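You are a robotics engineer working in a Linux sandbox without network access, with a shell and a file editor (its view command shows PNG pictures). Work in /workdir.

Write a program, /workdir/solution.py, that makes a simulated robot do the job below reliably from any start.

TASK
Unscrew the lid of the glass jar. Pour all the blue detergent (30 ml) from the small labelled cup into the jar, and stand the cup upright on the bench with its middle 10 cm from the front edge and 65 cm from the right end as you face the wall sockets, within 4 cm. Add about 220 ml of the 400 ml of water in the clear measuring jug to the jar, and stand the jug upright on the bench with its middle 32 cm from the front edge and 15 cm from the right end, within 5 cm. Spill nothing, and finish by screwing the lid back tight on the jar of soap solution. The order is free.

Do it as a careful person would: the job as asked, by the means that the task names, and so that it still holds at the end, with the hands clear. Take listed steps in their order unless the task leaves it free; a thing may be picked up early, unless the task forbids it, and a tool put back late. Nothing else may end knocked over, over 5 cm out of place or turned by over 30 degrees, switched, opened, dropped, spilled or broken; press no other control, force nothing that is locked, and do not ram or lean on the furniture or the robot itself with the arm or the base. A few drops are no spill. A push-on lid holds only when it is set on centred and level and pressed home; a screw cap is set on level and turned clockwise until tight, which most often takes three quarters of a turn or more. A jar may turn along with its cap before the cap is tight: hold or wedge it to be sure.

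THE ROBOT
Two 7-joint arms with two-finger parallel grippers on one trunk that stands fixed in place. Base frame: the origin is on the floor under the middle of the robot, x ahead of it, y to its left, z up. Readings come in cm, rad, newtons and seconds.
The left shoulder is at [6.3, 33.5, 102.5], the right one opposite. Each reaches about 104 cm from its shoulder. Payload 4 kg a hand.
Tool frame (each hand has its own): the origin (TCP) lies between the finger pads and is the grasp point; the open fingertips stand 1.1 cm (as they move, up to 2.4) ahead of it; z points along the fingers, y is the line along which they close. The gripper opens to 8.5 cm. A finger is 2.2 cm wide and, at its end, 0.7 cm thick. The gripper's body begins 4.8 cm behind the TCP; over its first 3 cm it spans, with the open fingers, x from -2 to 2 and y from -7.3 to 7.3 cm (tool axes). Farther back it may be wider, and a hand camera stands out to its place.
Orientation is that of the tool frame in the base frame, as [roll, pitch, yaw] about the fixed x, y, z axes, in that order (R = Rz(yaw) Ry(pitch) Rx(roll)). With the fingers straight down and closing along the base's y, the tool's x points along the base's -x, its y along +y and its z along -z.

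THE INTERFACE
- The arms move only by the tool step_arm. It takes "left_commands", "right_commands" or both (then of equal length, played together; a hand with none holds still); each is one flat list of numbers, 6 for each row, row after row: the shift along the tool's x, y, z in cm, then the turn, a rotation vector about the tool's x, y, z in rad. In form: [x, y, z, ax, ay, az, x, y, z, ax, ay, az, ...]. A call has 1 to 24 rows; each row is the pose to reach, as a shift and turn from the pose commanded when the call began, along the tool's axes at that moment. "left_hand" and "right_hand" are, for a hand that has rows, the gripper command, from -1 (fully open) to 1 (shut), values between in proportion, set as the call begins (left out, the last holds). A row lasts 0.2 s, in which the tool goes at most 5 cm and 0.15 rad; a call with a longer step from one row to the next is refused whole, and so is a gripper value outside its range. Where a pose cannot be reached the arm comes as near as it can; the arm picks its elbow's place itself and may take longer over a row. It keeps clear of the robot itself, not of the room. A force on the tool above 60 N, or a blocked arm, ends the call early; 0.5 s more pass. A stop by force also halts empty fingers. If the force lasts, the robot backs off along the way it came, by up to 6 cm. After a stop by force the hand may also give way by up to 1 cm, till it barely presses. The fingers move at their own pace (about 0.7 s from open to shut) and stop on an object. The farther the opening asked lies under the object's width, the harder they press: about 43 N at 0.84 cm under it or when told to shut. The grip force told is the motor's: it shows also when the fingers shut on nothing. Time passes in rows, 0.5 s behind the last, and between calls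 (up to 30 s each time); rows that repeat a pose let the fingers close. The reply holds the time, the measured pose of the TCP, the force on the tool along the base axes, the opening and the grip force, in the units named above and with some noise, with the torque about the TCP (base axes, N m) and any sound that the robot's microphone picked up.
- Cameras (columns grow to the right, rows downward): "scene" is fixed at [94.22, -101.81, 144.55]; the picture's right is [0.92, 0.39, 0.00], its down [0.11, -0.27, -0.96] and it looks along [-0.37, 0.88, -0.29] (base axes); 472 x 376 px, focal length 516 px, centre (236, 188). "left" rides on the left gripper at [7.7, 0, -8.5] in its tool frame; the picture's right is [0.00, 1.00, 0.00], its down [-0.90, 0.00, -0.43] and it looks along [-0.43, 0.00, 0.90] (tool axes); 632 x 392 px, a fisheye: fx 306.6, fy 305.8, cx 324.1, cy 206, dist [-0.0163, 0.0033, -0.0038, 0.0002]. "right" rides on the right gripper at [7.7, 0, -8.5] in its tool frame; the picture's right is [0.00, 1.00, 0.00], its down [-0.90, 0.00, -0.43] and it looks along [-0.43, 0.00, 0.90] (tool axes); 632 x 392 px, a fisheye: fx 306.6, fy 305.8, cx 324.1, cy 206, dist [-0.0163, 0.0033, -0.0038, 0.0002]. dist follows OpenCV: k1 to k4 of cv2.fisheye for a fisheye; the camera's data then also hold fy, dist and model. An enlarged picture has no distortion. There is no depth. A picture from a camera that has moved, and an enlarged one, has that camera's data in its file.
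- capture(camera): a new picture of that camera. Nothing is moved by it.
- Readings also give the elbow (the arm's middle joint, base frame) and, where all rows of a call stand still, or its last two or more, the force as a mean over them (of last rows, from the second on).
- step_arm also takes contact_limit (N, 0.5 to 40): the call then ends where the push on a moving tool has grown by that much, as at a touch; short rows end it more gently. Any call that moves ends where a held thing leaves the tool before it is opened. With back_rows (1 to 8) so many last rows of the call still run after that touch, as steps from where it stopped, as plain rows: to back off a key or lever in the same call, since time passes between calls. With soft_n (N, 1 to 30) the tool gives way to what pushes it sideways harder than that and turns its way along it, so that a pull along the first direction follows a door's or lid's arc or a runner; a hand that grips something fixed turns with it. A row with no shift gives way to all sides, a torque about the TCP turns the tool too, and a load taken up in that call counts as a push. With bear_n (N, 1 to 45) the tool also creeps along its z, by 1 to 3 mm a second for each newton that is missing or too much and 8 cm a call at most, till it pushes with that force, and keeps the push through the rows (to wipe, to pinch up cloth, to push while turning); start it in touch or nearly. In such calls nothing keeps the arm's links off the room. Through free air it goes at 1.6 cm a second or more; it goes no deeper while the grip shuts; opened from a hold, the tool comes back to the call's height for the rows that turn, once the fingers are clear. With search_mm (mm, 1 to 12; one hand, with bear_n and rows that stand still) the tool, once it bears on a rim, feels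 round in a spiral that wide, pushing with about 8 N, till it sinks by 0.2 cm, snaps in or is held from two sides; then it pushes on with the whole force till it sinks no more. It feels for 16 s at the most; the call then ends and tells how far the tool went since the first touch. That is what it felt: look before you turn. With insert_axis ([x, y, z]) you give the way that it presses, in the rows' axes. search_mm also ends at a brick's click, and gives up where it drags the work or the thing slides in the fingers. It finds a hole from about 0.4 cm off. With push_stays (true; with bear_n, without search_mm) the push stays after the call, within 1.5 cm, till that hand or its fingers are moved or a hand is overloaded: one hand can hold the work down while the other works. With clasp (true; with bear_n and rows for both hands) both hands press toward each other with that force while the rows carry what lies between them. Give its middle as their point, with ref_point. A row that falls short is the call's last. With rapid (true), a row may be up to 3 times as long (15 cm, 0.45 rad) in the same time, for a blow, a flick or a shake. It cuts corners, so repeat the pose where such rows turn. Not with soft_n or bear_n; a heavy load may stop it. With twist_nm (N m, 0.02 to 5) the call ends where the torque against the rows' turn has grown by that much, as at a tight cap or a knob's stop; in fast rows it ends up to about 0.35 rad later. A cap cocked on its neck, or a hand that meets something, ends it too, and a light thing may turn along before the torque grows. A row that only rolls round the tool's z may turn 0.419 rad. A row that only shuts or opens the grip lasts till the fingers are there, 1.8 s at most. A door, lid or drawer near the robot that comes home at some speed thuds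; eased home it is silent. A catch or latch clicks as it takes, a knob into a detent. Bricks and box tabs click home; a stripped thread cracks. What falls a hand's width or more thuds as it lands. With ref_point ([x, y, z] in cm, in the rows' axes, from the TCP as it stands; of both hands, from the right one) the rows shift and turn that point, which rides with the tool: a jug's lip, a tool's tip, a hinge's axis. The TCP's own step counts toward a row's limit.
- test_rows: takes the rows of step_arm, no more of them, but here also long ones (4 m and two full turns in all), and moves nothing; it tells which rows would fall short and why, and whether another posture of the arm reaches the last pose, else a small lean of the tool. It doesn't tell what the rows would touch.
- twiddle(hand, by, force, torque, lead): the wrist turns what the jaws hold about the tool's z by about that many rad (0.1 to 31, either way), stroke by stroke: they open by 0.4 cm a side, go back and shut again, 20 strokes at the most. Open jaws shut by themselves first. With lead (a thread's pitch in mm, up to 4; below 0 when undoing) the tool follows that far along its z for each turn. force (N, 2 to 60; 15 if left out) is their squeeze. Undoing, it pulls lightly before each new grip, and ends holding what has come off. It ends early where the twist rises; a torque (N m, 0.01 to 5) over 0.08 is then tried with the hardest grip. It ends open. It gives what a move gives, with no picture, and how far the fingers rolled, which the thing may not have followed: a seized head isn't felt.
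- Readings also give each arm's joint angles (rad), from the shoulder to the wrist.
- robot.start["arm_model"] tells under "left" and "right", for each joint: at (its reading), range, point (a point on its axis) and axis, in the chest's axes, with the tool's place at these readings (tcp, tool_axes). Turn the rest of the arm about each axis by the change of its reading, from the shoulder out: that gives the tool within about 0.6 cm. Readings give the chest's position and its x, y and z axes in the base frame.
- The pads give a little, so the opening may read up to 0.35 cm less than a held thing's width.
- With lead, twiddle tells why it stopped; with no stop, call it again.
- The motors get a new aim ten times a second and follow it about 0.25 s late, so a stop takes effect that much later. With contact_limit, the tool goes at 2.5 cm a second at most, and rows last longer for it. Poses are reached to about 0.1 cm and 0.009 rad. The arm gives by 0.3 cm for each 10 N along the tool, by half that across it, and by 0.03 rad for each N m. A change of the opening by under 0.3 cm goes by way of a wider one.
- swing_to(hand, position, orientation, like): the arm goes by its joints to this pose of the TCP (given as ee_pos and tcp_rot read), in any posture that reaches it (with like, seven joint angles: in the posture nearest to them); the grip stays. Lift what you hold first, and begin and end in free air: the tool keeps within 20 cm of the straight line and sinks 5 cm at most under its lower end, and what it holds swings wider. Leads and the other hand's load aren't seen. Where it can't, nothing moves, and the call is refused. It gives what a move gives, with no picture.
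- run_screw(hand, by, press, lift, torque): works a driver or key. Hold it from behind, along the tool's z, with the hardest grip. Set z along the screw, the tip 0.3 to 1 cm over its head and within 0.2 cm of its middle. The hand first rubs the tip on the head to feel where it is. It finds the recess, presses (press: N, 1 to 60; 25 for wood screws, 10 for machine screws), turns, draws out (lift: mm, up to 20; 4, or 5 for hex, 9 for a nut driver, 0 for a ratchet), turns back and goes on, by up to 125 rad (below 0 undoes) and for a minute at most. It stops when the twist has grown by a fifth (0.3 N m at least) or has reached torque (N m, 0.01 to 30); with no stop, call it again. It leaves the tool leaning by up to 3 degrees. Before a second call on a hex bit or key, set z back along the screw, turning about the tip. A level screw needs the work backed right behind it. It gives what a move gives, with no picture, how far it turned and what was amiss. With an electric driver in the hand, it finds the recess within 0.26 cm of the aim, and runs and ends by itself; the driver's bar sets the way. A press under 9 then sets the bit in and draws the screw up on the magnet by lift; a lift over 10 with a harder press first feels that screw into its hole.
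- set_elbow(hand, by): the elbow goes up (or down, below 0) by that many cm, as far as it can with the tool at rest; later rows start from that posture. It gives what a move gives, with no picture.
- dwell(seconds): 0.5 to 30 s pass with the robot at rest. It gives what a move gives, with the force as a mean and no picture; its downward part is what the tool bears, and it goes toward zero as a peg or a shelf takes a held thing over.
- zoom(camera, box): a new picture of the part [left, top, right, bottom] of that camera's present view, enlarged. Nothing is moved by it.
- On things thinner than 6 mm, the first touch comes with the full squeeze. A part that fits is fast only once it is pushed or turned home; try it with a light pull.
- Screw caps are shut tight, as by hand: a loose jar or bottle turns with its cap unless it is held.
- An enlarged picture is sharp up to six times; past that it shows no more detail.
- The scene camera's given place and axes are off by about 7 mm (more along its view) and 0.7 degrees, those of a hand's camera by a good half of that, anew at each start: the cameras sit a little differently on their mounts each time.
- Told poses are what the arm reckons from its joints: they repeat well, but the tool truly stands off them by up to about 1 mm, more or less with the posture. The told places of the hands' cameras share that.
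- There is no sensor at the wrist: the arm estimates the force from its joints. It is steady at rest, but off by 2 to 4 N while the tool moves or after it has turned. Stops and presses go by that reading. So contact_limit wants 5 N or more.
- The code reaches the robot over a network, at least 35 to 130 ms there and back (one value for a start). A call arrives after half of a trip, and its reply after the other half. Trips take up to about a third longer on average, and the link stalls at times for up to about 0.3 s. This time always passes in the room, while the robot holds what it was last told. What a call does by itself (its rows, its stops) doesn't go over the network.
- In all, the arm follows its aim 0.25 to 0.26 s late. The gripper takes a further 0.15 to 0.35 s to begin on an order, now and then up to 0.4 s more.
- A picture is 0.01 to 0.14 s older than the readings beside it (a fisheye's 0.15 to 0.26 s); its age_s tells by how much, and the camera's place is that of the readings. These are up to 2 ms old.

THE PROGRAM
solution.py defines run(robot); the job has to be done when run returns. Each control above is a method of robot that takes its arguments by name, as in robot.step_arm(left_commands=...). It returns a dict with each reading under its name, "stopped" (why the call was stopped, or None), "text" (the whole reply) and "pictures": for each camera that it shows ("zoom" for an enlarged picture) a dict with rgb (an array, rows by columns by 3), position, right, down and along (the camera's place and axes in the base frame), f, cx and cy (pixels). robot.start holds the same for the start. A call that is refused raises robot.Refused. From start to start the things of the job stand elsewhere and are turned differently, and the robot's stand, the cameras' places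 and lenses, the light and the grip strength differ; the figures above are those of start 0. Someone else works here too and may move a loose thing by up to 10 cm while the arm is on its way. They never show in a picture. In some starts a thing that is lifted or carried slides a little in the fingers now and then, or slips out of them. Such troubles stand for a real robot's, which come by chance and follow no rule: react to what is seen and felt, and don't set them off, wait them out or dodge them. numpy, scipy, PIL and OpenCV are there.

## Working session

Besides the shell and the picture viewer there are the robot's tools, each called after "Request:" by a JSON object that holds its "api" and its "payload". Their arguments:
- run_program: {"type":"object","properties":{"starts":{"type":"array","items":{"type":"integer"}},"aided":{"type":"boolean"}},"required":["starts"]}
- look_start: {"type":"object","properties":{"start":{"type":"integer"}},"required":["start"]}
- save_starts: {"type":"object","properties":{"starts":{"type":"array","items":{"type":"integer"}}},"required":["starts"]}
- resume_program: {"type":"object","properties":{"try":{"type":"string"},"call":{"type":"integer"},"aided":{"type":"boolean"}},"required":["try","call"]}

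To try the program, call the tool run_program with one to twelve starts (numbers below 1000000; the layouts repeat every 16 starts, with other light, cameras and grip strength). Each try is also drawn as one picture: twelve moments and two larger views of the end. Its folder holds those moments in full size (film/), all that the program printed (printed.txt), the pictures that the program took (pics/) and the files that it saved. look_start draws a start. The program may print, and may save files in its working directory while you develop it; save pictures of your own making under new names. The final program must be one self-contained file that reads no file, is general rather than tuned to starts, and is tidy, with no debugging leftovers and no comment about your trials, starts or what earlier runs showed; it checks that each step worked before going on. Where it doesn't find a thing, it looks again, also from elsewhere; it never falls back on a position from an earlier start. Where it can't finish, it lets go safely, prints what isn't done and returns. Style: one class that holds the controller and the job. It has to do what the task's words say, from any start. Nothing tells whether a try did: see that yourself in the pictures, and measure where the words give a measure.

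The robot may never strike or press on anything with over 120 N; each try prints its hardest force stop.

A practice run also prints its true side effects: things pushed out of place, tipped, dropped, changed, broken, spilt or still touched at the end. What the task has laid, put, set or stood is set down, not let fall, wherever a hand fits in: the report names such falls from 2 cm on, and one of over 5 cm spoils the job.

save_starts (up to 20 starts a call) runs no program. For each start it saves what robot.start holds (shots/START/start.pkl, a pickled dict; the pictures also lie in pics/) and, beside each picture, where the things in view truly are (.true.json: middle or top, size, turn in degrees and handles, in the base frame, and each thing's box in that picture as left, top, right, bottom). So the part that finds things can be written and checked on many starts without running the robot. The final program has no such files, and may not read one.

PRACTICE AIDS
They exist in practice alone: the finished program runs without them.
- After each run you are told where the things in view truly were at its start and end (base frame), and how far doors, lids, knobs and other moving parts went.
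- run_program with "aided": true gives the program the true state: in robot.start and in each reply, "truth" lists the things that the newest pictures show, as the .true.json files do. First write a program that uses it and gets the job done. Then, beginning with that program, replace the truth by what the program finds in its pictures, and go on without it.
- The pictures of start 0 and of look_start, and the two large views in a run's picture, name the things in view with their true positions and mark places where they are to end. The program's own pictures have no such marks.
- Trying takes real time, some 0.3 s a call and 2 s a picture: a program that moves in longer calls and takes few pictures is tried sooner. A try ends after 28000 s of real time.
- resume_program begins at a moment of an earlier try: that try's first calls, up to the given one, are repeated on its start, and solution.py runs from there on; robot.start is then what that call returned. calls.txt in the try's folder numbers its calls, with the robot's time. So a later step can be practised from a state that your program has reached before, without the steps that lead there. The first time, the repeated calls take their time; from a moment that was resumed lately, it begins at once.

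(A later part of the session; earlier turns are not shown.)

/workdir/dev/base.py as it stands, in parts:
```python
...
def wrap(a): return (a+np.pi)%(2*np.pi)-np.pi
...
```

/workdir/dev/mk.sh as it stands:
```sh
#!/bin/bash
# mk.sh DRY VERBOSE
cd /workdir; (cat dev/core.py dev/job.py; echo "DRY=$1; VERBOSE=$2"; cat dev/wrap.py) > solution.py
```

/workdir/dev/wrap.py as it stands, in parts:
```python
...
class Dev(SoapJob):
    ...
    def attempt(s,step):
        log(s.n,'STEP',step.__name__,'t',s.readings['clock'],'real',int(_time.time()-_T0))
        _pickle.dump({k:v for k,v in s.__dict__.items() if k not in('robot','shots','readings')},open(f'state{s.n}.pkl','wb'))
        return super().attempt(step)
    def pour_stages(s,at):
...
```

```bash
cd /workdir && cat dev/core.py
```

```text
"""Make a soap solution in a jar: open it, pour in the detergent and the water, and shut it again.

Lengths are in cm and angles in degrees. Poses are 4 x 4 matrices in the robot's base frame; the
pose of a thing has its origin in the middle of its foot, and the jug's x axis points to its handle.
"""
import itertools
from collections import namedtuple

import cv2
import numpy as np
from scipy.optimize import least_squares
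from scipy.spatial.transform import Rotation

UP = np.array([0.0, 0.0, 1.0])
inverse = np.linalg.inv


# ---------------------------------------------------------------------------------------- geometry

def toward(heading):
    """The level unit vector(s) of a heading."""
    angle = np.radians(heading)
    return np.stack([np.cos(angle), np.sin(angle), 0 * angle], -1)


def bearing(vector):
    return np.degrees(np.arctan2(vector[..., 1], vector[..., 0]))


def foot(pose):
    return pose[:3, 3]


def apart(one, other):
    """The level distance between two poses."""
    return np.linalg.norm(one[:2, 3] - other[:2, 3])


def frame(position=(0, 0, 0), heading=0, tip=0, roll=0):
    pose = np.eye(4)
    pose[:3, :3] = Rotation.from_euler("ZYZ", [heading, tip, roll], degrees=True).as_matrix()
    pose[:3, 3] = position
    return pose


def tool(position, heading, pitch, roll=0):
    """A tool pose with the fingers along `heading`, `pitch` below level, and the camera on top."""
    return frame(position, heading, 90 + pitch, 180 + roll)


def raised(pose, height):
    return frame(height * UP) @ pose


def backed(pose, distance):
    """A level tool pose drawn back along its heading."""
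    return frame(-distance * toward(bearing(pose[:3, 2]))) @ pose


def offset(start, end):
    """The shift and rotation vector from one pose to another, in the axes of the first."""
    change = inverse(start) @ end
    return np.r_[foot(change), Rotation.from_matrix(change[:3, :3]).as_rotvec()]


def between(start, end, count):
    change, poses = offset(start, end), np.tile(np.eye(4), (count, 1, 1))
    shares = np.arange(1, count + 1)[:, None] / count
    poses[:, :3, 3] = shares * change[:3]
    poses[:, :3, :3] = Rotation.from_rotvec(shares * change[3:]).as_matrix()
    return list(start @ poses)


def strides(start, end, stride, turn):
    change = offset(start, end)
    return int(max(np.linalg.norm(change[:3]) / stride, np.degrees(np.linalg.norm(change[3:])) / turn)) + 1


def path(waypoints, stride=3.0, turn=12.0):
    """The poses from the first waypoint on through the others, in steps of limited size."""
    return [waypoints[0]] + [pose for start, end in zip(waypoints, waypoints[1:])
                             for pose in between(start, end, strides(start, end, stride, turn))]


def nearest_first(low, high, step, liked):
    return sorted(range(low, high + 1, step), key=lambda value: abs(value - liked))


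# ------------------------------------------------------------------------------ the robot's build

SIDE = {"left": 1, "right": -1}
OTHER = {"left": "right", "right": "left"}
SHOULDER = {hand: np.array([6.2, 33.3 * side, 102.5]) for hand, side in SIDE.items()}
UPPER_ARM, FOREARM, HAND_LENGTH = 42.1, 31.4, 31.0
WRIST_RANGE = (25.5, 73.0)          # usable distance from shoulder to wrist
WRIST_LIMITS = (2.3, 2.0, 3.0)      # usable range of the three wrist joints, rad
CAMERA, CAMERA_DIP = np.array([7.7, 0, -8.5]), 25.5
OPEN = 8.5
STEEP, LEVEL = 70, 5                # pitch of the two resting poses
REST_JOINTS = {STEEP: (0, 0.13, 0, 1.25, 0, 1.41, 0), LEVEL: (0, -0.2, 0, 2.46, 0, -0.6, 0)}


def resting(hand, pitch):
    return tool((53, 36 * SIDE[hand], 121), 0, pitch)


def viewpoint(target, heading, dip, distance):
    """The tool pose at which the hand's camera looks at `target`, `dip` below level."""
    axes = tool((0, 0, 0), heading, dip - CAMERA_DIP)
    return frame(target - distance * tool((0, 0, 0), heading, dip)[:3, 2] - axes[:3, :3] @ CAMERA) @ axes


def hand_balls(opening):
    """Balls (x, y, z, radius) in the tool frame that cover the hand and its camera."""
    half, tip = opening / 2, np.interp(opening, (0, 4.7, OPEN), (2.4, 2.2, 1.1))
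    balls = [(0, 0, -8, 3.8), (*CAMERA, 3), (5, 0, -13, 3), (-4, 0, -12.5, 2.8)]
    balls += [(0, 0, -back, 4.6) for back in (12, 17, 22, 27, 31)]
    for side in (1, -1):
        balls += [(x, side * (half + 0.4), tip - back, 0.6) for x in (-0.6, 0.6) for back in (0.5, 2.5)]
        balls += [(0, side * (half + 1.5), tip - 5.1, 1.8), (0, side * (4.8 + half / 4), -7.5, 1.8)]
    return np.array(balls)


def reach_margin(hand, poses):
    """How far inside its reach the arm stays at these poses; 0.1 rad of a joint counts as 1.5 cm."""
    fingers = poses[:, None, :3, 2]
    line = poses[:, None, :3, 3] - HAND_LENGTH * fingers - SHOULDER[hand]
    length = np.linalg.norm(line, axis=-1, keepdims=True)
    margin = min(length.min() - WRIST_RANGE[0], WRIST_RANGE[1] - length.max())
    if margin < 0:
        return margin
    line = line / length
    above = UP - line[..., 2:] * line
    above /= np.linalg.norm(above, axis=-1, keepdims=True)
    swivel = np.radians(np.arange(0, 71, 10))[:, None]
    elbow_side = np.cos(swivel) * above + np.sin(swivel) * SIDE[hand] * np.cross(above, line)
    cosine = (FOREARM ** 2 + length ** 2 - UPPER_ARM ** 2) / (2 * FOREARM * length)
    forearm = cosine * line - np.sqrt(1 - cosine ** 2) * elbow_side
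    elbow_axis, wrist_axis = np.cross(elbow_side, line), np.cross(forearm, fingers)
    wrist_axis /= np.linalg.norm(wrist_axis, axis=-1, keepdims=True) + 1e-9
    cosines = np.stack([(elbow_axis * wrist_axis).sum(-1), (forearm * fingers).sum(-1),
                        -(wrist_axis * poses[:, None, :3, 1]).sum(-1)], -1)
    joints = np.arccos(np.clip([cosines, cosines * (-1, 1, -1)], -1, 1))
    return min(margin, 15 * (WRIST_LIMITS - joints).min(-1).max((0, 2)).min())


# ----------------------------------------------------------------------- the bench and its things

BENCH = 90.0
CUP_GOAL, JUG_GOAL = (10, 65, 0), (32, 15, 0)       # from the bench's front right corner
DETERGENT_ML, WATER_ML = 30, 220

# Boxes, from the same corner, that hold the apparatus along the back of the bench.
APPARATUS = np.array([[(27.5, 31.5, 0), (43, 50.5, 16)], [(33, 39, 0), (37, 43, 18)],
                      [(21, 54, 0), (33, 61, 27.5)], [(25, 65, 0), (48, 84, 15)]])

# A drum is an upright, round part of a thing. `sign` tells whether it looks bluer (1) or yellower
# (-1) than what is behind it; clear glass shows only where it is seen more edge-on than `sheen`.
Drum = namedtuple("Drum", "low high low_radius high_radius sign sheen", defaults=(1, 1))
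JAR_FLOOR, JAR_BORE, JAR_HEIGHT, LID_SEAT = 0.52, 3.68, 8.4, 7.4
ML_PER_CM = np.pi * JAR_BORE ** 2
LOOKS = {
    "lid": [Drum(0.95, 2.4, 4.0, 4.0, -1)],
    "shut jar": [Drum(8.35, 9.8, 4.0, 4.0, -1)],
    "open jar": [Drum(0.3, JAR_HEIGHT, 4.0, 4.0, 1, 0.3)],
    "full cup": [Drum(0.15, 7.0, 2.28, 2.39), Drum(0.8, 3.1, 2.0, 2.17)],
    "empty cup": [Drum(0.15, 7.0, 2.28, 2.39)],
    "full jug": [Drum(0.0, 14.45, 5.0, 6.0), Drum(0.3, 5.53, 4.75, 5.09)],
    "used jug": [Drum(0.0, 14.45, 5.0, 6.0)],
}

# The room that each thing takes up: cylinders as (shift along its x, radius, height).
BULK = {"jar": [(0, 4, 10)], "lid": [(0, 4, 2.6)], "cup": [(0, 2.4, 7)],
        "jug": [(0, 6, 14.5), (-5, 2.2, 14.5), (8.4, 1.7, 14)]}
HANDLE_HEIGHT = 13.2
HOOK = tool((7.0, -0.3, HANDLE_HEIGHT), 90, 0, 90)      # fingers above and below the handle's top
HOOK_ENTRY = frame((0.35, 0, 0)) @ HOOK
LID_GRIP = tool((0, 0, 2.45), 0, 90)
CUP_LIP, JUG_LIP = np.array([-2.35, 0, 7.0]), np.array([-7.0, 0, 14.45])
FIRST_TILT, ML_PER_DEGREE = 62.0, 17.5


def hull(name):
    """Points (x, y, z, 0) on the surface of a thing, in its own frame."""
    return np.array([(*((shift, 0, z) + radius * out), 0) for shift, radius, height in BULK[name]
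                     for z in np.linspace(0, height, 4) for out in toward(np.arange(0, 360, 30))])


def tipped(jar, heading, lip, back, height, tilt):
    """A vessel tilted over the jar from the side `heading`, its lip `back` from the jar's axis."""
    return frame(foot(jar) + back * toward(heading) + height * UP, heading, -tilt) @ frame(-lip)


def cup_pouring(jar, heading, tilt):
    return tipped(jar, heading, CUP_LIP, 0.7, np.interp(tilt, (0, 60), (19, 13.2)), tilt)


def jug_pouring(jar, heading, tilt):
    height = np.interp(tilt, (0, 35, 46, 55, 60), (19, 14.3, 12.2, 10.8, 10.5))
    return tipped(jar, heading, JUG_LIP, np.interp(tilt, (0, 46), (4.3, 0.8)), height, tilt)


# ------------------------------------------------------------------------------------------ seeing

# `tint` is log(blue / red): it tells glass, liquid and the lid from the bench, in light and shade.
View = namedtuple("View", "hand origin axes focal centre grey tint")


def make_view(hand, picture):
    rgb = np.asarray(picture["rgb"], np.uint8)
    light = np.log(rgb.astype(np.float32) + 20)
    axes = np.column_stack([picture[key] for key in ("right", "down", "along")])
    return View(hand, np.array(picture["position"], float), axes, picture["f"],
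                np.array([picture["cx"], picture["cy"]]) - 0.5,
                cv2.cvtColor(rgb, cv2.COLOR_RGB2GRAY), light[..., 2] - light[..., 0])


def remount(view, error):
    """Correct a view for how its camera really sits: a rotation vector and a shift."""
    return view._replace(origin=view.origin + view.axes @ error[3:],
                         axes=view.axes @ Rotation.from_rotvec(error[:3]).as_matrix())


def project(view, points):
    local = (points - view.origin) @ view.axes
    return view.focal * local[..., :2] / np.maximum(local[..., 2:], 0.01) + view.centre


def on_bench(view, pixels):
    rays = np.c_[(pixels - view.centre) / view.focal, np.ones(len(pixels))] @ view.axes.T
    return view.origin + rays * (BENCH - view.origin[2]) / rays[:, 2:]


def sample(image, pixels):
    return cv2.remap(image, np.clip(pixels, -9, 9999).astype(np.float32), None, cv2.INTER_LINEAR)


def grid(xs, ys, z):
    return np.stack(np.broadcast_arrays(xs[:, None], ys[None], z), -1)


def mount_errors(views):
    """The errors of the cameras' mounts with which the bench's grain agrees between the views."""
    step = 0.07
    bench = grid(np.arange(40, 100, step), np.arange(-50, 50, step), BENCH)
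    sift, marks, pairs = cv2.SIFT_create(2500, contrastThreshold=0.008), [], []
    for view in views:
        flat = sample(view.grey, project(view, bench))
        spots, looks = sift.detectAndCompute(flat, cv2.erode(np.uint8(flat > 0), np.ones((15, 15))))
        marks.append(([bench[0, 0] + step * np.array([*spot.pt[::-1], 0]) for spot in spots], looks))
    for i, j in itertools.combinations(range(len(views)), 2):
        (here, these), (there, those) = marks[i], marks[j]
        matches = cv2.BFMatcher().knnMatch(these, those, k=2) if min(len(here), len(there)) > 8 else []
        same = [(here[best.queryIdx], there[best.trainIdx]) for best, second in matches
                if best.distance < 0.75 * second.distance]
        same = np.array([pair for pair in same if np.linalg.norm(pair[0] - pair[1]) < 3.5])
        if len(same) > 8:
            pairs.append((i, j, project(views[i], same[:, 0]), project(views[j], same[:, 1])))

    def errors(scaled):
        return dict(zip(SIDE, scaled.reshape(2, 6) * np.repeat([0.005, 0.35], 3)))

    def gaps(scaled):
        seen = [remount(view, errors(scaled)[view.hand]) for view in views]
        return np.concatenate([0.03 * scaled] + [(on_bench(seen[i], a) - on_bench(seen[j], b))[:, :2].ravel()
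                                                 for i, j, a, b in pairs])

    rough = least_squares(gaps, np.zeros(12), loss="soft_l1", f_scale=0.05)
    return errors(least_squares(gaps, rough.x, loss="cauchy", f_scale=0.05).x)


def bench_corner(views):
    """The bench's front right corner, where its wood begins most sharply, and that sharpness."""
    xs, ys = np.arange(35, 75, 0.25), np.arange(-60, 10, 0.25)
    votes = np.zeros((len(xs), len(ys)))
    for view in views:
        pixels = project(view, grid(xs, ys, BENCH))
        grey, tint = sample(view.grey, pixels), sample(cv2.blur(view.tint, (3, 3)), pixels)
        wood = (grey > 0.6 * np.percentile(view.grey, 90)) & (tint < np.percentile(view.tint, 90) - 0.1)
        if wood.any():
            votes += (abs(tint - np.median(tint[wood])) < 0.15) & (grey > 0.55 * np.median(grey[wood]))
    ahead = (votes[4:] - votes[:-4]).mean(1)
    leftward = (votes[ahead.argmax():, 4:] - 2 * votes[ahead.argmax():, :-4]).mean(0)
    return np.array([xs[ahead.argmax() + 4], ys[leftward.argmax() + 2], BENCH]), min(ahead.max(), leftward.max())


def silhouette(drum, feet, eye):
    """For a drum on each of `feet`: points of its outline, their tangents and their yellower sides."""
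    ring = toward(np.arange(0, 360, 7.5))
    height, to_eye = drum.high - drum.low, eye - feet
    flare = (drum.high_radius - drum.low_radius) / height
    wall = drum.low_radius + flare * (to_eye[:, 2:] - drum.low)
    distance = np.linalg.norm(to_eye[:, :2], axis=1, keepdims=True) + 1e-6
    side_on = np.median(np.maximum(distance - wall, 0) / np.linalg.norm(to_eye, axis=1, keepdims=True))
    count = int(7 * side_on * height / drum.high_radius)
    spread = np.degrees(np.arccos(np.minimum(wall / distance, 1)))
    sides = toward(bearing(to_eye)[:, None] + spread * np.repeat([-1, 1], count))
    rings = np.broadcast_to(ring, (len(feet), *ring.shape))
    out = np.concatenate([rings, sides], 1)
    share = np.c_[to_eye @ ring.T <= wall, np.tile((np.arange(count) + 0.5) / max(count, 1), (len(feet), 2))]
    points = feet[:, None] + drum.low * UP + drum.low_radius * out + share[..., None] * height * (UP + flare * out)
    shows = abs(((eye - points) * out).sum(-1)) <= drum.sheen * np.linalg.norm(eye - points, axis=-1)
    return points, np.concatenate([np.cross(UP, rings), UP + flare * sides], 1), drum.sign * out * shows[..., None]


def contrast(view, points, tangents, yellower, blur):
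    """How well (-1 to 1) each row of outline points lies on a step in tint."""
    pixels = project(view, points)
    across = (project(view, points + 0.01 * tangents) - pixels)[..., ::-1] * (1, -1)
    across /= np.linalg.norm(across, axis=-1, keepdims=True) + 1e-9
    across *= np.sign(((project(view, points + 0.01 * yellower) - pixels) * across).sum(-1, keepdims=True))
    sigma = max(1.4, blur * view.focal / np.linalg.norm(points.mean((0, 1)) - view.origin))
    slope = np.dstack(np.gradient(cv2.GaussianBlur(view.tint, (0, 0), sigma))[::-1])
    step = -2.5 * np.hypot(sigma, 1.4) * (sample(slope, pixels) * across).sum(-1)
    return (step / (abs(step) + 0.05)).sum(-1) / yellower.any(-1).sum(-1).clip(1)


def fit_drums(views, drums, middle, span):
    """Where within `span` of `middle` a thing made of these drums fits the views best, and how well."""
    for step in (0.3, 0.08, 0.02):
        xs, ys = (np.arange(-half, half + step / 2, step) for half in np.broadcast_to(span, 2))
        feet = middle + grid(xs, ys, 0).reshape(-1, 3)
        score = np.mean([contrast(view, *silhouette(drum, feet, view.origin), max(step / 2, 0.06))
                         for view in views for drum in drums], 0)
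        middle, span = feet[score.argmax()], 1.5 * step
    return middle, score.max()


def fit_handle(view, middle):
    """The heading of the jug's handle, from the sides of handle and spout seen from above."""
    edges = np.array([((6.4, 1.08, 13.7), (9.0, 1.08, 13.7)), ((-6.8, 1.1, 14.45), (-5.0, 3.45, 14.45))])
    outline = np.array([np.array([start + share * (end - start), end - start, (0, 1, 0)]) * (1, side, 1)
                        for start, end in edges for side in (1, -1) for share in np.linspace(0, 1, 8)])
    headings = np.arange(-180, 180, 0.5)
    turns = Rotation.from_euler("z", -headings[:, None], degrees=True).as_matrix()
    points, tangents, yellower = (outline[:, part] @ turns for part in range(3))
    score = contrast(view, middle + points, tangents, yellower, 0.1)
    return headings[score.argmax()], score.max()


def fit_level(view, middle):
    """The height of the blue liquid in the jar at `middle`, from the far edge of its surface."""
    levels = np.arange(JAR_FLOOR, JAR_HEIGHT, 0.02)
    out = np.tile(toward(bearing(middle - view.origin) + np.arange(-70, 71, 5)), (len(levels), 1, 1))
    points = middle + JAR_BORE * out + levels[:, None, None] * UP
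    inside, outside = (sample(view.tint, project(view, points + gap * (out + UP))) for gap in (-0.08, 0.08))
    step = np.clip(inside - outside, -1, 1).mean(-1)
    return levels[step.argmax()], step.max()
```

```bash
cd /workdir && sed -n 1,420p dev/job.py
```

```text
# ----------------------------------------------------------------------------------------- the job

# What a hand has taken: `grip` is the tool's pose in the thing's frame, `opening` the width at which
# it was approached and `way_out` the way back, in the tool's frame.
Hold = namedtuple("Hold", "name grip opening way_out")
GRIP_WIDTHS = {"jar": (7.6, 8.2), "lid": (7.6, 8.2), "cup": (4.2, 5.0), "jug": (0.85, 1.12), "handle": (1.9, 2.5)}
AMPLE, TIGHT = 2.0, 0.3     # room that is gladly taken, and the least that will do
SEEN = 0.42                 # the fit above which a thing counts as seen


class SoapJob:
    """The controller and the job. A step that does not work out raises RuntimeError."""

    def __init__(self, robot):
        self.robot = robot
        self.readings = robot.start
        self.lenses = robot.start["pictures"]
        self.mounts = {hand: np.zeros(6) for hand in SIDE}
        self.corner = None
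        self.things = {}
        self.looks = {"jar": LOOKS["shut jar"], "lid": LOOKS["lid"],
                      "cup": LOOKS["full cup"], "jug": LOOKS["full jug"]}
        self.held = {}
        self.jar_slid = np.zeros(3)
        self.lid_tight = True
        self.water = 0.0

    def run(self):
        steps = [("finding the things", self.survey),
                 ("opening the jar", self.open_jar),
                 ("pouring the detergent", self.pour_detergent),
                 ("standing the cup in its place", self.stand_cup),
                 ("pouring the water", self.pour_water),
                 ("standing the jug in its place", self.stand_jug),
                 ("shutting the jar", self.shut_jar),
                 ("the last check", self.last_check)]
        while steps and self.attempt(steps[0][1]):
            steps.pop(0)
        if steps:
            print("Not done:", ", ".join(task for task, _ in steps))
        else:
            print(f"Done, with {self.water:.0f} ml of water in the jar.")

    def attempt(self, step):
        """Do a step; after a setback free the hands, look at everything anew and try again."""
        for setbacks in range(4):
            try:
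                if setbacks and step != self.survey:
                    self.look_round()
                step()
                return True
            except (RuntimeError, self.robot.Refused) as setback:
                print("Setback:", setback)
                self.free_hands()
        return False

    # ---- readings and plain moves

    def call(self, control, **arguments):
        reply = getattr(self.robot, control)(**arguments)
        if "left_ee_pos" in reply:
            self.readings = reply
        heard = str(reply.get("heard", ""))
        if "snap" in heard or "pop" in heard:
            self.lid_tight = heard.rfind("snap") > heard.rfind("pop")
        return reply

    def pose(self, hand):
        pose = frame(self.readings[f"{hand}_ee_pos"])
        pose[:3, :3] = Rotation.from_euler("xyz", self.readings[f"{hand}_tcp_rot"]).as_matrix()
        return pose

    def opening(self, hand):
        return self.readings[f"{hand}_grip_width"]

    def is_steep(self, hand):
        return self.pose(hand)[2, 2] < -0.5

    def play(self, paths, control="step_arm", **options):
        """Send each hand's poses, of which the first is its present one, as the rows of one call."""
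        rows = {f"{hand}_commands": np.ravel([offset(poses[0], pose) for pose in poses[1:]]).tolist()
                for hand, poses in paths.items()}
        return self.call(control, **rows, **options)

    def follow(self, hand, waypoints, stride=4.0, turn=7.0, **options):
        """Go through the waypoints; return why the hand was stopped, or None."""
        poses = path([self.pose(hand), *waypoints], stride, turn)
        for first in range(0, len(poses) - 1, 24):
            stopped = self.play({hand: poses[first:first + 25]}, **options)["stopped"]
            if stopped:
                return stopped
        return None

    def move(self, hand, *waypoints, **options):
        """Go through the waypoints and make sure of arriving."""
        stopped = self.follow(hand, waypoints, **options)
        if stopped or strides(self.pose(hand), waypoints[-1], 1.0, 5.0) > 1:
            raise RuntimeError(f"the {hand} hand did not arrive: {stopped or 'out of reach'}")

    def set_opening(self, hand, width):
        if abs(self.opening(hand) - width) > 0.2:
            self.play({hand: [self.pose(hand)] * 2}, **{f"{hand}_hand": 1 - 2 * width / OPEN})

    def close_on(self, hand, part):
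        self.set_opening(hand, 0)
        self.check_grip(hand, part)

    def check_grip(self, hand, part):
        least, most = GRIP_WIDTHS[part]
        if not least < self.opening(hand) < most:
            raise RuntimeError(f"the {part} does not sit in the {hand} hand as it should")

    # ---- planning

    def room(self, hand, waypoints, opening=None, hold=None, ignore=(), **placed):
        """The least gap to anything, or to the end of its reach, that a hand has along a way.

        The hand is taken as it is now, unless its `opening` (and `hold`) is given. `placed` puts
        things, or the other hand, elsewhere than they are now.
        """
        poses = np.array(path(waypoints))
        gaps = [reach_margin(hand, poses)]
        if gaps[0] < 0:
            return gaps[0]
        if opening is None:
            opening, hold = self.opening(hand), self.held.get(hand)
        balls, other = hand_balls(opening), OTHER[hand]
        if hold:
            load = hull(hold.name)
            load[:, :3] = (load[:, :3] - foot(hold.grip)) @ hold.grip[:3, :3]
            balls, ignore = np.vstack([balls, load]), (*ignore, hold.name)
        centres = (balls[:, :3] @ poses[:, :3, :3].swapaxes(1, 2) + poses[:, None, :3, 3]).reshape(-1, 3)
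        radii = np.tile(balls[:, 3], len(poses))

        def gap(beyond):
            return (np.linalg.norm(beyond.clip(0), axis=1) + beyond.max(1).clip(None, 0) - radii).min()

        gaps += [gap(np.maximum(low - centres, centres - high)) for low, high in APPARATUS + self.corner]
        for name, pose in {**self.things, other: self.pose(other), **placed}.items():
            if name in ignore:
                continue
            local = (centres - foot(pose)) @ pose[:3, :3]
            if name == other:
                gaps += [(np.linalg.norm(local - ball[:3], axis=1) - ball[3] - radii).min()
                         for ball in hand_balls(OPEN)]
            else:
                gaps += [gap(np.c_[np.hypot(local[:, 0] - shift, local[:, 1]) - radius, local[:, 2] - height])
                         for shift, radius, height in BULK[name]]
        return min(gaps)

    @staticmethod
    def pick(options, rate, enough=AMPLE):
        """The first option with enough room, or else the roomiest, and its room."""
        best = (None, -np.inf)
        for option in options:
            room = rate(option)
            if room > best[1]:
                best = (option, room)
            if room >= enough:
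                break
        return best

    def choose(self, purpose, options, rate):
        option, room = self.pick(options, rate)
        if room < TIGHT:
            raise RuntimeError(f"there is no room to {purpose}")
        return option

    def arm_follows(self, hand, waypoints):
        """Whether the arm itself, from its present posture, can go through the waypoints."""
        return "would fall short" not in self.play({hand: [self.pose(hand), *waypoints]}, "test_rows")["text"]

    def bench_spots(self, near, border, step):
        """Places on the bench, `border` inside its edges, in the order of their distance from `near`."""
        spots = self.corner + grid(np.arange(border, 30, step), np.arange(border, 60, step), 0).reshape(-1, 3)
        return spots[np.linalg.norm(spots - near, axis=1).argsort()]

    def travel(self, hand, goal):
        """Go to a pose, over or around whatever is in the way."""
        def gates(pose):
            inward = toward(bearing(SHOULDER[hand] - foot(pose)))
            shifted = (frame(back * inward + up * UP) @ pose for back in (0, 7, 15) for up in (0, 5, 11, 18))
            return [gate for gate in shifted if self.room(hand, [pose, gate]) >= least]

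        def length(route):
            return np.linalg.norm(np.diff([foot(pose) for pose in (start, *route)], axis=0), axis=1).sum()

        def rate(route):
            return self.room(hand, [start, *route])

        start = self.pose(hand)
        enough = min(AMPLE, self.room(hand, [start]) - 0.2, self.room(hand, [goal]) - 0.2)
        least = min(TIGHT, enough)
        ends = list(itertools.product(gates(start), gates(goal)))
        routes = sorted(([first, last, goal] for first, last in ends), key=length)
        if hand not in self.held:
            middle = resting(hand, STEEP if self.is_steep(hand) else LEVEL)
            routes += sorted(([first, middle, last, goal] for first, last in ends), key=length)
        for _ in range(8):
            route, room = self.pick(routes, rate, enough)
            if room < least:
                break
            if self.arm_follows(hand, route):
                return self.move(hand, *route, **({"stride": 2.0, "turn": 4.0} if hand in self.held else {}))
            routes = [other for other in routes if other is not route]
        raise RuntimeError(f"the {hand} hand finds no free way")

    def rest(self, hand, pitch=None):
        """Go to a resting pose beside the work, from which the wrist bends the natural way."""
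        present = STEEP if self.is_steep(hand) else LEVEL
        pitch = pitch or present
        if strides(self.pose(hand), resting(hand, present), 1.0, 3.0) > 1:
            self.travel(hand, resting(hand, present))
        pose = resting(hand, pitch)
        if pitch != present:
            self.follow(hand, [pose])
        if abs(np.array(self.readings[f"{hand}_joint angles"])[[4, 6]]).max() > 1.7:
            self.call("swing_to", hand=hand, position=foot(pose).tolist(), like=list(REST_JOINTS[pitch]),
                      orientation=Rotation.from_matrix(pose[:3, :3]).as_euler("xyz").tolist())

    # ---- looking

    def picture(self, hand, shift, half):
        """An enlarged view of the square `shift` pixels off the middle of the hand's camera."""
        lens = self.lenses[hand]
        size = np.array(lens["rgb"].shape[1::-1])
        half = min(half, size.min() / 2)
        middle = np.clip(np.add((lens["cx"], lens["cy"]), shift), half, size - half)
        box = [int(edge) for edge in (*(middle - half), *(middle + half))]
        return make_view(hand, self.call("zoom", camera=hand, box=box)["pictures"]["zoom"])

    def view(self, hand, target, radius):
        """A view, from where the hand is, of what lies within `radius` of `target`."""
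        self.call("dwell", seconds=0.5)
        camera = self.pose(hand) @ frame(CAMERA, 0, -CAMERA_DIP, 90)
        ray, focal = (target - foot(camera)) @ camera[:3, :3], self.lenses[hand]["f"]
        aside = np.hypot(ray[0], ray[1]) + 1e-6
        shift = focal * np.arctan2(aside, ray[2]) * ray[:2] / aside
        return remount(self.picture(hand, shift, focal * np.arctan(radius / np.linalg.norm(ray))), self.mounts[hand])

    def aim_camera(self, hand, target, heading, dips, distances):
        options = (viewpoint(target, turned, dip, distance) for distance in distances for dip in dips
                   for turned in nearest_first(heading - 30, heading + 30, 10, heading))
        pose = self.choose("look", options, lambda pose: self.room(hand, [pose]))
        if pose[2, 2] < -0.5 and not self.is_steep(hand):
            self.rest(hand, STEEP)
        self.travel(hand, pose)

    def find(self, name, hand):
        """Find a thing from above: where it was last seen, and failing that all around."""
        last = foot(self.things[name])
        dips = (88, 78, 68) if name == "jug" else (65, 58)
        for shift in ((0, 0, 0), (0, 9, 0), (0, -9, 0), (8, 0, 0), (-6, 0, 0)):
            guess = last + shift
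            for _ in range(2):
                heading = int(bearing(guess - SHOULDER[hand]))
                self.aim_camera(hand, guess + 4 * UP, heading, dips, (32, 38, 44))
                self.set_opening(hand, OPEN)
                view = self.view(hand, guess + 4 * UP, 17)
                place, score = fit_drums([view], self.looks[name], guess, 12)
                centred, guess = np.linalg.norm(place - guess) < 3, place
                heading, handle_score = fit_handle(view, place) if name == "jug" else (0, 1)
                if centred and min(score, handle_score) > SEEN:
                    self.things[name] = frame(place, heading)
                    return
                if centred or score < SEEN / 2:
                    break
        raise RuntimeError(f"the {name} is not to be seen standing on the bench")

    def still_there(self, name, hand):
        """Whether the hand, from where it is, sees the thing in its known place."""
        known = foot(self.things[name])
        place, score = fit_drums([self.view(hand, known + 5 * UP, 12)], self.looks[name], known, 4)
        return score > 0.7 * SEEN and np.linalg.norm(place - known) < 0.7

    def look_round(self):
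        for name in self.things:
            self.find(name, "left" if name == "cup" else "right")
            self.rest("left")

    def survey(self):
        """Look over the bench with both hands, calibrate their cameras and find everything."""
        def stations(side):
            return [tool((48, 22 * side, 120), 180, 90), tool((54, 24 * side, 120), -90 * side, 90),
                    viewpoint(np.array([60, 20 * side - 5, BENCH]), 0, 88, 42),
                    viewpoint(np.array([60, 14 * side - 5, BENCH]), -25 * side, 58, 42)]

        if self.corner is None:
            views = []
            for goals in zip(*map(stations, SIDE.values())):
                ways = {hand: (self.pose(hand), goal) for hand, goal in zip(SIDE, goals)}
                count = max(strides(*way, 4.5, 8.0) for way in ways.values())
                if self.play({hand: [way[0], *between(*way, count)] for hand, way in ways.items()})["stopped"]:
                    raise RuntimeError("the hands were stopped above the bench")
                self.call("dwell", seconds=0.5)
                views += [self.picture(hand, (0, -35), 155) for hand in SIDE]
            self.mounts = mount_errors(views)
            views = [remount(view, self.mounts[view.hand]) for view in views]
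            corner, sharpness = bench_corner(views)
            if sharpness < 0.6:
                raise RuntimeError("the edges of the bench are not to be seen")
            self.corner = corner
            for name in ("cup", "jug", "jar"):
                place, _ = fit_drums(views[:2] + views[-2:], self.looks[name], corner + (14, 36, 0), (12, 34))
                self.things[name] = frame(place)
        self.look_round()

    # ---- taking and leaving things

    def reach_for(self, hand, name, opening, plan):
        """Bring the open fingers round a thing, looking at each stop whether it is still there.

        `plan` gives the stops on the way in and, last, the pose of the grasp.
        """
        for _ in range(4):
            *stops, grasp = plan()
            self.rest(hand, STEEP if grasp[2, 2] < -0.5 else LEVEL)
            self.set_opening(hand, opening)
            self.travel(hand, stops[0])
            for stop in stops:
                self.move(hand, stop, stride=2.0)
                if not self.still_there(name, hand):
                    break
            else:
                way_out = [inverse(grasp) @ stop for stop in reversed(stops)]
                self.held[hand] = Hold(name, inverse(self.things[name]) @ grasp, opening, way_out)
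                return self.move(hand, grasp, stride=1.0, contact_limit=12)
            self.move(hand, stops[0])
            self.find(name, hand)
        raise RuntimeError(f"the {name} does not stay in its place")

    def lift(self, hand, height):
        self.move(hand, raised(self.pose(hand), height), stride=1.0)
        self.check_grip(hand, self.held[hand].name)

    def put_down(self, hand, place):
        hold = self.held[hand]
        self.travel(hand, raised(place @ hold.grip, 3))
        self.check_grip(hand, hold.name)
        self.follow(hand, [raised(place @ hold.grip, -0.3)], stride=0.3, contact_limit=6)
        self.things[hold.name] = place
        self.let_go(hand)

    def let_go(self, hand):
        hold = self.held.pop(hand)
        self.set_opening(hand, hold.opening)
        self.move(hand, *(self.pose(hand) @ np.array(hold.way_out)), stride=1.5)

    def free_hands(self):
        """Set down what is carried where it was taken from, let go and draw back."""
        for hand in ("right", "left"):
            try:
                if hand in self.held:
                    hold = self.held[hand]
                    place = self.things[hold.name]
                    carried = self.pose(hand) @ inverse(hold.grip)
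                    if 0.5 < self.opening(hand) < hold.opening - 0.25 and carried[2, 3] > place[2, 3] + 0.5:
                        self.put_down(hand, place)
                    else:
                        self.let_go(hand)
                if self.corner is not None:
                    self.rest(hand)
            except (RuntimeError, self.robot.Refused) as setback:
                print("Setback:", setback)

    # ---- the jar and its lid

    def work_spot(self):
        """Where the jar has to stand for both hands to work at it: as near its place as may be."""
        def suits(spot):
            depth, across, _ = spot - self.corner
            return (5.5 < depth < 16 and across > 20 and spot[0] > 54
                    and np.linalg.norm((spot - SHOULDER["right"])[:2]) < 63.5
                    and np.linalg.norm(spot - foot(self.things["cup"])) > 12)

        place = foot(self.things["jar"])
        if suits(place):
            return frame(place)
        spots = (spot for spot in self.bench_spots(place, 6, 0.5)
                 if all(suits(spot + 0.5 * out) for out in toward(np.arange(0, 360, 45))))
        return frame(next(spots, place))

    @staticmethod
    def side_approach(grasp):
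        return [raised(backed(grasp, 7.5), 8), backed(grasp, 7.5), grasp]

    def jar_approach(self, spot, **placed):
        """The left hand's way to the jar that leaves the most room to slide it to `spot`, and that room."""
        jar = self.things["jar"]

        def rate(way):
            slid = [spot @ inverse(jar) @ pose for pose in reversed(way)]
            return min(self.room("left", way + slid, OPEN, ignore=("jar", "right"), **placed),
                       self.room("left", [way[-1], slid[0]], OPEN, Hold("jar", inverse(jar) @ way[-1], OPEN, []),
                                 ignore=("right",), **placed))

        return self.pick((self.side_approach(tool(foot(jar) + 4.8 * UP, heading, 10))
                          for heading in nearest_first(-70, 30, 10, -22)), rate)

    def hold_jar(self, slide=True):
        """Hold the jar on the bench with the left hand, at its work spot."""
        def plan():
            way, room = self.jar_approach(self.work_spot())
            if room < TIGHT:
                raise RuntimeError("there is no room to hold the jar")
            return way

        self.reach_for("left", "jar", OPEN, plan)
        self.close_on("left", "jar")
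        self.slide_jar(foot(self.work_spot()) - foot(self.things["jar"]))

    def slide_jar(self, shift):
        if np.linalg.norm(shift) > 0.1:
            self.move("left", frame(shift) @ self.pose("left"), stride=0.5)
            self.things["jar"] = frame(shift) @ self.things["jar"]
            self.jar_slid += shift

    @staticmethod
```

```bash
cd /workdir && sed -n '421,$p' dev/job.py
```

```text
    def lid_approach(lid, heading):
        grasp = frame(foot(lid), heading) @ LID_GRIP
        return [raised(grasp, 5), grasp]

    def lid_parking(self, **placed):
        """The right hand's way down to a free place for the lid, and its room."""
        things = {**self.things, **placed}
        jar = things["jar"]
        spots = [spot for spot in map(frame, self.bench_spots(foot(jar) - (2, 13, 0), 5.5, 1.5)[:150])
                 if 11.5 < apart(spot, jar) < 19 and apart(spot, things["jug"]) > 12
                 and apart(spot, frame(SHOULDER["right"])) < 66 and apart(spot, frame(self.corner + JUG_GOAL)) > 14]
        return self.pick((self.lid_approach(spot, heading) for spot in spots[:12] for heading in (0, 40, -40, 80, -80)),
                         lambda way: self.room("right", way, OPEN, Hold("lid", LID_GRIP, OPEN, []), **placed))

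    def twist_poses(self):
        """The right hand's poses on the lid, clear of the left hand, from clockwise to anticlockwise."""
        heading = bearing(self.pose("left")[:3, 2])
        return [frame(foot(self.things["jar"]) + LID_SEAT * UP, heading + turn) @ LID_GRIP for turn in (-40, 40)]

    def open_jar(self):
        if "lid" in self.things:
            return
        self.arrange_jug(for_lid=True)
        self.rest("right")
        self.hold_jar()
        self.find("jar", "right")
        parking, room = self.lid_parking()
        if room < TIGHT:
            raise RuntimeError("there is no room to lay the lid down")
        tight, loose = self.twist_poses()
        self.reach_for("right", "jar", OPEN, lambda: [raised(tight, 5), tight])
        for _ in range(8):
            self.close_on("right", "lid")
            self.move("right", raised(loose, 0.2))
            if not self.follow("right", [raised(loose, 1.5)], stride=0.4, contact_limit=15):
                break
            self.set_opening("right", OPEN)
            self.move("right", tight)
        else:
            raise RuntimeError("the lid does not come off")
        self.held["right"] = self.held["right"]._replace(name="lid", grip=LID_GRIP)
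        self.things["lid"] = parking[-1] @ inverse(LID_GRIP)
        self.looks["jar"], self.lid_tight = LOOKS["open jar"], False
        self.lift("right", 3.5)
        self.put_down("right", self.things["lid"])
        self.let_go("left")

    def shut_jar(self):
        self.rest("right")
        self.hold_jar()
        self.find("jar", "right")
        tight, loose = self.twist_poses()
        if "lid" in self.things:
            self.find("lid", "right")
            self.reach_for("right", "lid", OPEN, lambda: self.choose(
                "take the lid", (self.lid_approach(self.things["lid"], heading) for heading in nearest_first(-120, 120, 20, 0)),
                lambda way: self.room("right", way, OPEN, ignore=("lid",))))
            self.close_on("right", "lid")
            self.lift("right", 4)
            self.travel("right", raised(loose, 5))
            self.check_grip("right", "lid")
            self.move("right", raised(loose, 2), stride=1.0)
            self.follow("right", [raised(loose, -0.3)], stride=0.2, contact_limit=6)
            self.follow("right", between(loose, tight, 4)[2:3], bear_n=5, twist_nm=0.8)
            self.follow("right", [self.pose("right")] * 6, bear_n=18)
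            self.follow("right", [self.pose("right") @ frame(heading=18)], turn=2.0, bear_n=12, twist_nm=0.6)
            del self.things["lid"]
            self.looks["jar"] = LOOKS["shut jar"]
            self.let_go("right")
        self.rest("right")
        if not self.lid_tight:
            raise RuntimeError("the lid is not tight")
        self.slide_jar(-self.jar_slid)
        self.let_go("left")

    # ---- the cup and the jug

    def take_cup(self):
        def plan():
            cup = foot(self.things["cup"])
            ways = (self.side_approach(tool(cup + 4.3 * UP, heading, pitch))
                    for pitch in (15, 28) for heading in nearest_first(-100, 60, 10, -38))
            return self.choose("take the cup", ways, lambda way: self.room("left", way, 7.5, ignore=("cup",)))

        self.reach_for("left", "cup", 7.5, plan)
        self.close_on("left", "cup")
        turn = frame(heading=bearing(self.held["left"].grip[:3, 2]) + 90)
        self.things["cup"] = self.things["cup"] @ turn
        self.held["left"] = self.held["left"]._replace(grip=inverse(turn) @ self.held["left"].grip)
        self.lift("left", 4)

    @staticmethod
    def hook_approach(jug):
        entry = jug @ HOOK_ENTRY
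        return [raised(backed(entry, 7.5), 4), backed(entry, 7.5), entry]

    def arrange_jug(self, for_lid=False):
        """Slide and turn the jug on the bench, if need be, so that there is room to take it and to work."""
        spot = self.work_spot()
        jar_way, _ = self.jar_approach(spot, jug=frame())

        def suits(jug):
            room = min(self.room("right", self.hook_approach(jug), 3.2, ignore=("jug", "left"), jar=spot),
                       apart(jug, spot) - 14)
            if for_lid and room > TIGHT:
                room = min(room, self.jar_approach(spot, jug=jug)[1])
            if for_lid and room > TIGHT:
                left = spot @ inverse(self.things["jar"]) @ jar_way[-1]
                room = min(room, self.lid_parking(jug=jug, jar=spot, left=left)[1])
            return room

        def pinches(jug):
            for lean, heading in itertools.product((0, 15, 30), (180, 0)):
                pinch = jug @ tool((8.8, 0, HANDLE_HEIGHT), heading, 90)
                outward = frame(foot(pinch), bearing(foot(pinch) - SHOULDER["right"]))
                yield inverse(jug) @ outward @ frame(tip=-lean) @ inverse(outward) @ pinch

        def slide_room(goal, grip):
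            way = [pose @ grip for pose in path([self.things["jug"], goal])]
            return min(self.room("right", way, 2.2, Hold("jug", grip, 5.5, []), ignore=("left",)) + 1,
                       *(self.room("right", [raised(pose, 5), pose], 5.5, ignore=("jug", "left"))
                         for pose in (way[0], way[-1])))

        def best_pinch(goal):
            return self.pick(pinches(self.things["jug"]), lambda grip: slide_room(goal, grip))

        def rate(goal):
            room = suits(goal)
            return min(room, best_pinch(goal)[1]) if room > TIGHT else room

        def plan():
            nonlocal goal
            jug = self.things["jug"]
            goals = [frame(place, -65 + turn) for place in (foot(jug), *self.bench_spots(foot(jug), 7, 3)[:50])
                     for turn in (0, -25, 25, -50, 45)]
            goals.sort(key=lambda pose: apart(pose, jug) + 0.3 * abs(bearing(pose[:3, 0]) + 65))
            goal = self.choose("turn the jug", goals, rate)
            pinch = jug @ best_pinch(goal)[0]
            return [raised(pinch, 5), pinch]

        goal = self.things["jug"]
        if suits(goal) >= AMPLE / 2:
            return
        self.reach_for("right", "jug", 5.5, plan)
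        self.close_on("right", "handle")
        self.move("right", *(pose @ self.held["right"].grip for pose in path([self.things["jug"], goal], 0.7, 5.0)))
        self.things["jug"] = goal
        self.let_go("right")
        self.find("jug", "right")

    def take_jug(self):
        self.find("jug", "right")
        self.arrange_jug()
        self.reach_for("right", "jug", 3.2, lambda: self.choose(
            "take the jug", [self.hook_approach(self.things["jug"])],
            lambda way: self.room("right", way, 3.2, ignore=("jug",))))
        self.set_opening("right", 1.7)
        self.move("right", self.things["jug"] @ HOOK)
        way_out = [inverse(HOOK) @ HOOK_ENTRY @ stop for stop in (frame(), *self.held["right"].way_out)]
        self.held["right"] = Hold("jug", HOOK, 3.2, way_out)
        self.close_on("right", "jug")
        self.lift("right", 4)

    def bring_to_jar(self, hand, pouring, headings, tilts):
        """Bring a vessel to the jar while the other hand watches; return the tool's pose for each tilt."""
        watcher, grip = OTHER[hand], self.held[hand].grip
        for _ in range(3):
            jar = self.things["jar"]
            heading = self.choose("pour", headings, lambda heading: self.room(
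                hand, [pouring(jar, heading, tilt) @ grip for tilt in tilts], ignore=("jar", "lid")))
            self.travel(hand, raised(pouring(jar, heading, 0) @ grip, 1))
            if self.still_there("jar", watcher):
                if not self.arm_follows(hand, [pouring(jar, heading, tilt) @ grip for tilt in tilts]):
                    raise RuntimeError("the wrist cannot pour from this posture")
                return lambda tilt: pouring(jar, heading, tilt) @ grip
            break
        raise RuntimeError("the jar is no longer in its place")

    def watch_jar(self, hand):
        """Make sure that the jar stands where it can be poured into, and keep this hand's camera on it."""
        self.rest(OTHER[hand])
        self.find("jar", hand)
        if apart(self.work_spot(), self.things["jar"]) > 1.5:
            self.rest("right")
            self.hold_jar()
            self.let_go("left")
            self.rest("left")
            self.find("jar", hand)
        self.aim_camera(hand, foot(self.things["jar"]) + 4 * UP, -40 * SIDE[hand], (50,), (44, 50))

    def pour_detergent(self):
        if self.looks["cup"] is LOOKS["empty cup"]:
            return
        self.watch_jar("right")
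        self.take_cup()
        at = self.bring_to_jar("left", cup_pouring, nearest_first(20, 130, 10, 68), range(0, 126, 25))
        self.check_grip("left", "cup")
        self.move("left", *map(at, range(0, 56, 5)))
        self.move("left", *map(at, np.linspace(55, 125, 24)))
        self.looks.update(cup=LOOKS["empty cup"], jar=[Drum(JAR_FLOOR, JAR_FLOOR + DETERGENT_ML / ML_PER_CM, JAR_BORE, JAR_BORE)])
        self.call("dwell", seconds=4)
        self.move("left", *map(at, np.linspace(125, 0, 22)))
        if not self.still_there("jar", "right"):
            raise RuntimeError("the detergent is not to be seen in the jar")

    def water_in_jar(self):
        jar = foot(self.things["jar"])
        for _ in range(4):
            level, sharpness = fit_level(self.view("left", jar + 4 * UP, 9), jar)
            if sharpness > 0.3:
                self.looks["jar"] = [Drum(JAR_FLOOR, level, JAR_BORE, JAR_BORE)]
                return (level - JAR_FLOOR) * ML_PER_CM - DETERGENT_ML
        raise RuntimeError("the level in the jar is not to be seen")

    def pour_water(self):
        if self.water > WATER_ML - 10:
            return
        self.watch_jar("left")
        self.take_jug()
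        at = self.bring_to_jar("right", jug_pouring, nearest_first(-130, -10, 5, -66), (0, 20, 35, 46, 60, 72))
        self.looks["jug"] = LOOKS["used jug"]
        self.pour_stages(at)

    def pour_stages(self, at):
        onset, pause = 54.5, 50.0
        self.move("right", *map(at, np.linspace(0, pause, 18)))
        for _ in range(6):
            missing = WATER_ML - self.water
            if missing < 10:
                break
            self.check_grip("right", "jug")
            tilt = onset + (WATER_ML if missing < 100 else self.water + 0.65 * missing) / ML_PER_DEGREE
            self.move("right", *map(at, np.r_[np.linspace(pause, tilt, 13), [tilt] * 11]))
            pause = tilt - 8
            self.move("right", *map(at, np.linspace(tilt, pause, 5)))
            before, self.water = self.water, self.water_in_jar()
            onset = tilt - self.water / ML_PER_DEGREE if self.water > before + 5 else onset + 1
        self.move("right", *map(at, np.linspace(pause, 0, 18)))

    def stand(self, hand, name, goal, take, headings):
        goal = self.corner + goal
        if hand not in self.held:
            if apart(self.things[name], frame(goal)) < 2.5:
                return
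            take()
        hold = self.held[hand]

        def rate(place):
            pose = place @ hold.grip
            return min(self.room(hand, [raised(pose, 3), pose]),
                       self.room(hand, [pose, *(pose @ np.array(hold.way_out))], hold.opening, ignore=(name,)))

        self.put_down(hand, self.choose(f"stand the {name}", (frame(goal, heading) for heading in headings), rate))
        self.find(name, hand)
        if apart(self.things[name], frame(goal)) > 2.5:
            raise RuntimeError(f"the {name} is not in its place")

    def stand_cup(self):
        self.stand("left", "cup", CUP_GOAL, self.take_cup, nearest_first(-10, 150, 10, 42))

    def stand_jug(self):
        self.stand("right", "jug", JUG_GOAL, self.take_jug, nearest_first(-140, -20, 10, -78))

    def last_check(self):
        self.rest("left")
        self.look_round()
        self.stand_cup()
        self.stand_jug()
        for hand in SIDE:
            self.rest(hand)


def run(robot):
    SoapJob(robot).run()
```

```bash
cd /workdir && python3 - <<'E'
s=open('dev/wrap.py').read()
old=s[s.index("        _pickle.dump({k:v for k,v in s.__dict__"):s.index("        return super().attempt(step)")]
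new='''        st={k:v for k,v in s.__dict__.items() if k not in('robot','shots','readings')}
        st['held']={h:tuple(x) for h,x in s.held.items()}; st['looks']={k:[tuple(d) for d in v] for k,v in s.looks.items()}; st['step']=step.__name__
        _pickle.dump(st,open(f'state{s.n}.pkl','wb'))
'''
s=s.replace(old,new)
open('dev/wrap.py','w').write(s)
E
dev/mk.sh 1 1; python3 -c "import ast;ast.parse(open('/workdir/solution.py').read())"; cat dev/fake.py | head -70
```

```text
"""Kinematic stand-in for the robot, to exercise the planner offline."""
import sys,time
exec(open('core.py').read()+open('job.py').read())
np.set_printoptions(precision=1,suppress=True,linewidth=200)
L=[(45,-33,58.1,-1.2,58,19.7,51.7,-18.7,-166),(50,-43,61.2,-15.4,61.9,8.1,62.5,-35.5,170),(55,-43,66.8,-5.6,66.3,12.9,64.3,-24.6,-27),(50,-43,62.1,-7,61.8,13.1,58.4,-26.1,-75),(50,-43,64.1,-13.1,64.4,10.1,62.7,-36.2,-27),(55,-33,65.2,-2.1,66.4,23.7,67.1,-18.4,-98),(50,-33,62.1,3,59.1,19.5,65.7,-14,-113),(55,-38,69.4,-3.2,66.2,18.9,64.8,-18.1,-88),(50,-38,61.5,0,59.5,16.9,58.9,-20.1,31),(50,-43,61.7,-12.5,63.7,9,63.1,-36.2,-172),(50,-33,62.8,6,61,21.2,62.4,-27.4,177),(45,-43,58,-4.3,59.7,12.9,55.4,-31.2,127),(45,-38,58.8,-1.1,56,16.8,60.6,-22.9,-161),(45,-33,55.5,-4,58.3,23.2,60.3,-22.3,-67),(45,-43,57.1,-13.9,58.4,9,56.3,-35.1,-79),(55,-38,67,-5.5,67.8,18,63.9,-26.8,-173)]
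class R:
    class Refused(Exception): pass
    start={'pictures':None,'left_joint angles':[0]*7,'right_joint angles':[0]*7}
class Fake(SoapJob):
    def __init__(s,l):
        super().__init__(R); s.P={h:resting(h,STEEP) for h in SIDE}; s.W={h:OPEN for h in SIDE}; s.log=[]
        s.corner=np.array([l[0],l[1],90.]); s.things={'cup':frame((l[4],l[5],90)),'jug':frame((l[6],l[7],90)-1.4*toward(l[8]),l[8]),'jar':frame((l[2],l[3],90))}
    def pose(s,h): return s.P[h]
    def opening(s,h): return s.W[h]
    def set_opening(s,h,w): s.W[h]=w
    def close_on(s,h,part): s.W[h]=np.mean(GRIP_WIDTHS[part]); s.log.append(f'{part}@{bearing(s.P[h][:3,2]+s.P[h][:3,0]*(part!="jug")):.0f}/{-np.degrees(np.arcsin(s.P[h][2,2].clip(-1,1))):.0f}')
    def call(s,*a,**k): return {'stopped':None,'text':''}
    def follow(s,h,w,**k):
        s.P[h]=w[-1]
        if 'bear_n' in k: s.lid_tight=True
    def find(s,name,hand):
        g=foot(s.things[name]); s.aim_camera(hand,g+4*UP,int(bearing(g-SHOULDER[hand])),(88,78,68) if name=='jug' else (65,58),(32,38,44)); s.W[hand]=OPEN
    def still_there(s,*a): return True
    def water_in_jar(s): return 220
    def let_go(s,h):
        n=s.held[h].name; p=s.things.get(n,frame()); s.log.append(f'>{n}{(foot(p)-s.corner)[:2].round()}{bearing(p[:3,0]):.0f}'); super().let_go(h)
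    def choose(s,purpose,options,rate):
        o,r=s.pick(options,rate)
        if r<1.5 or purpose=='pour': s.log.append(f'({purpose} {o if purpose=="pour" else ""} {r:.1f})')
        if r<TIGHT: raise RuntimeError('no room '+purpose)
        return o
    def attempt(s,step):
        try: step(); return True
        except RuntimeError as e:
            import traceback; s.fail=step.__name__+': '+str(e)+' '+'/'.join(f.name for f in traceback.extract_tb(e.__traceback__)[2:]); return False
def go(l):
    import io,contextlib
    f=Fake(l); f.fail=None
    with contextlib.redirect_stdout(io.StringIO()): f.run()
    return f
if __name__=='__main__':
    for i,l in enumerate(L):
        t=time.time(); f=go(l); print(i,f'{time.time()-t:.0f}s',' '.join(f.log),f.fail or '')
```

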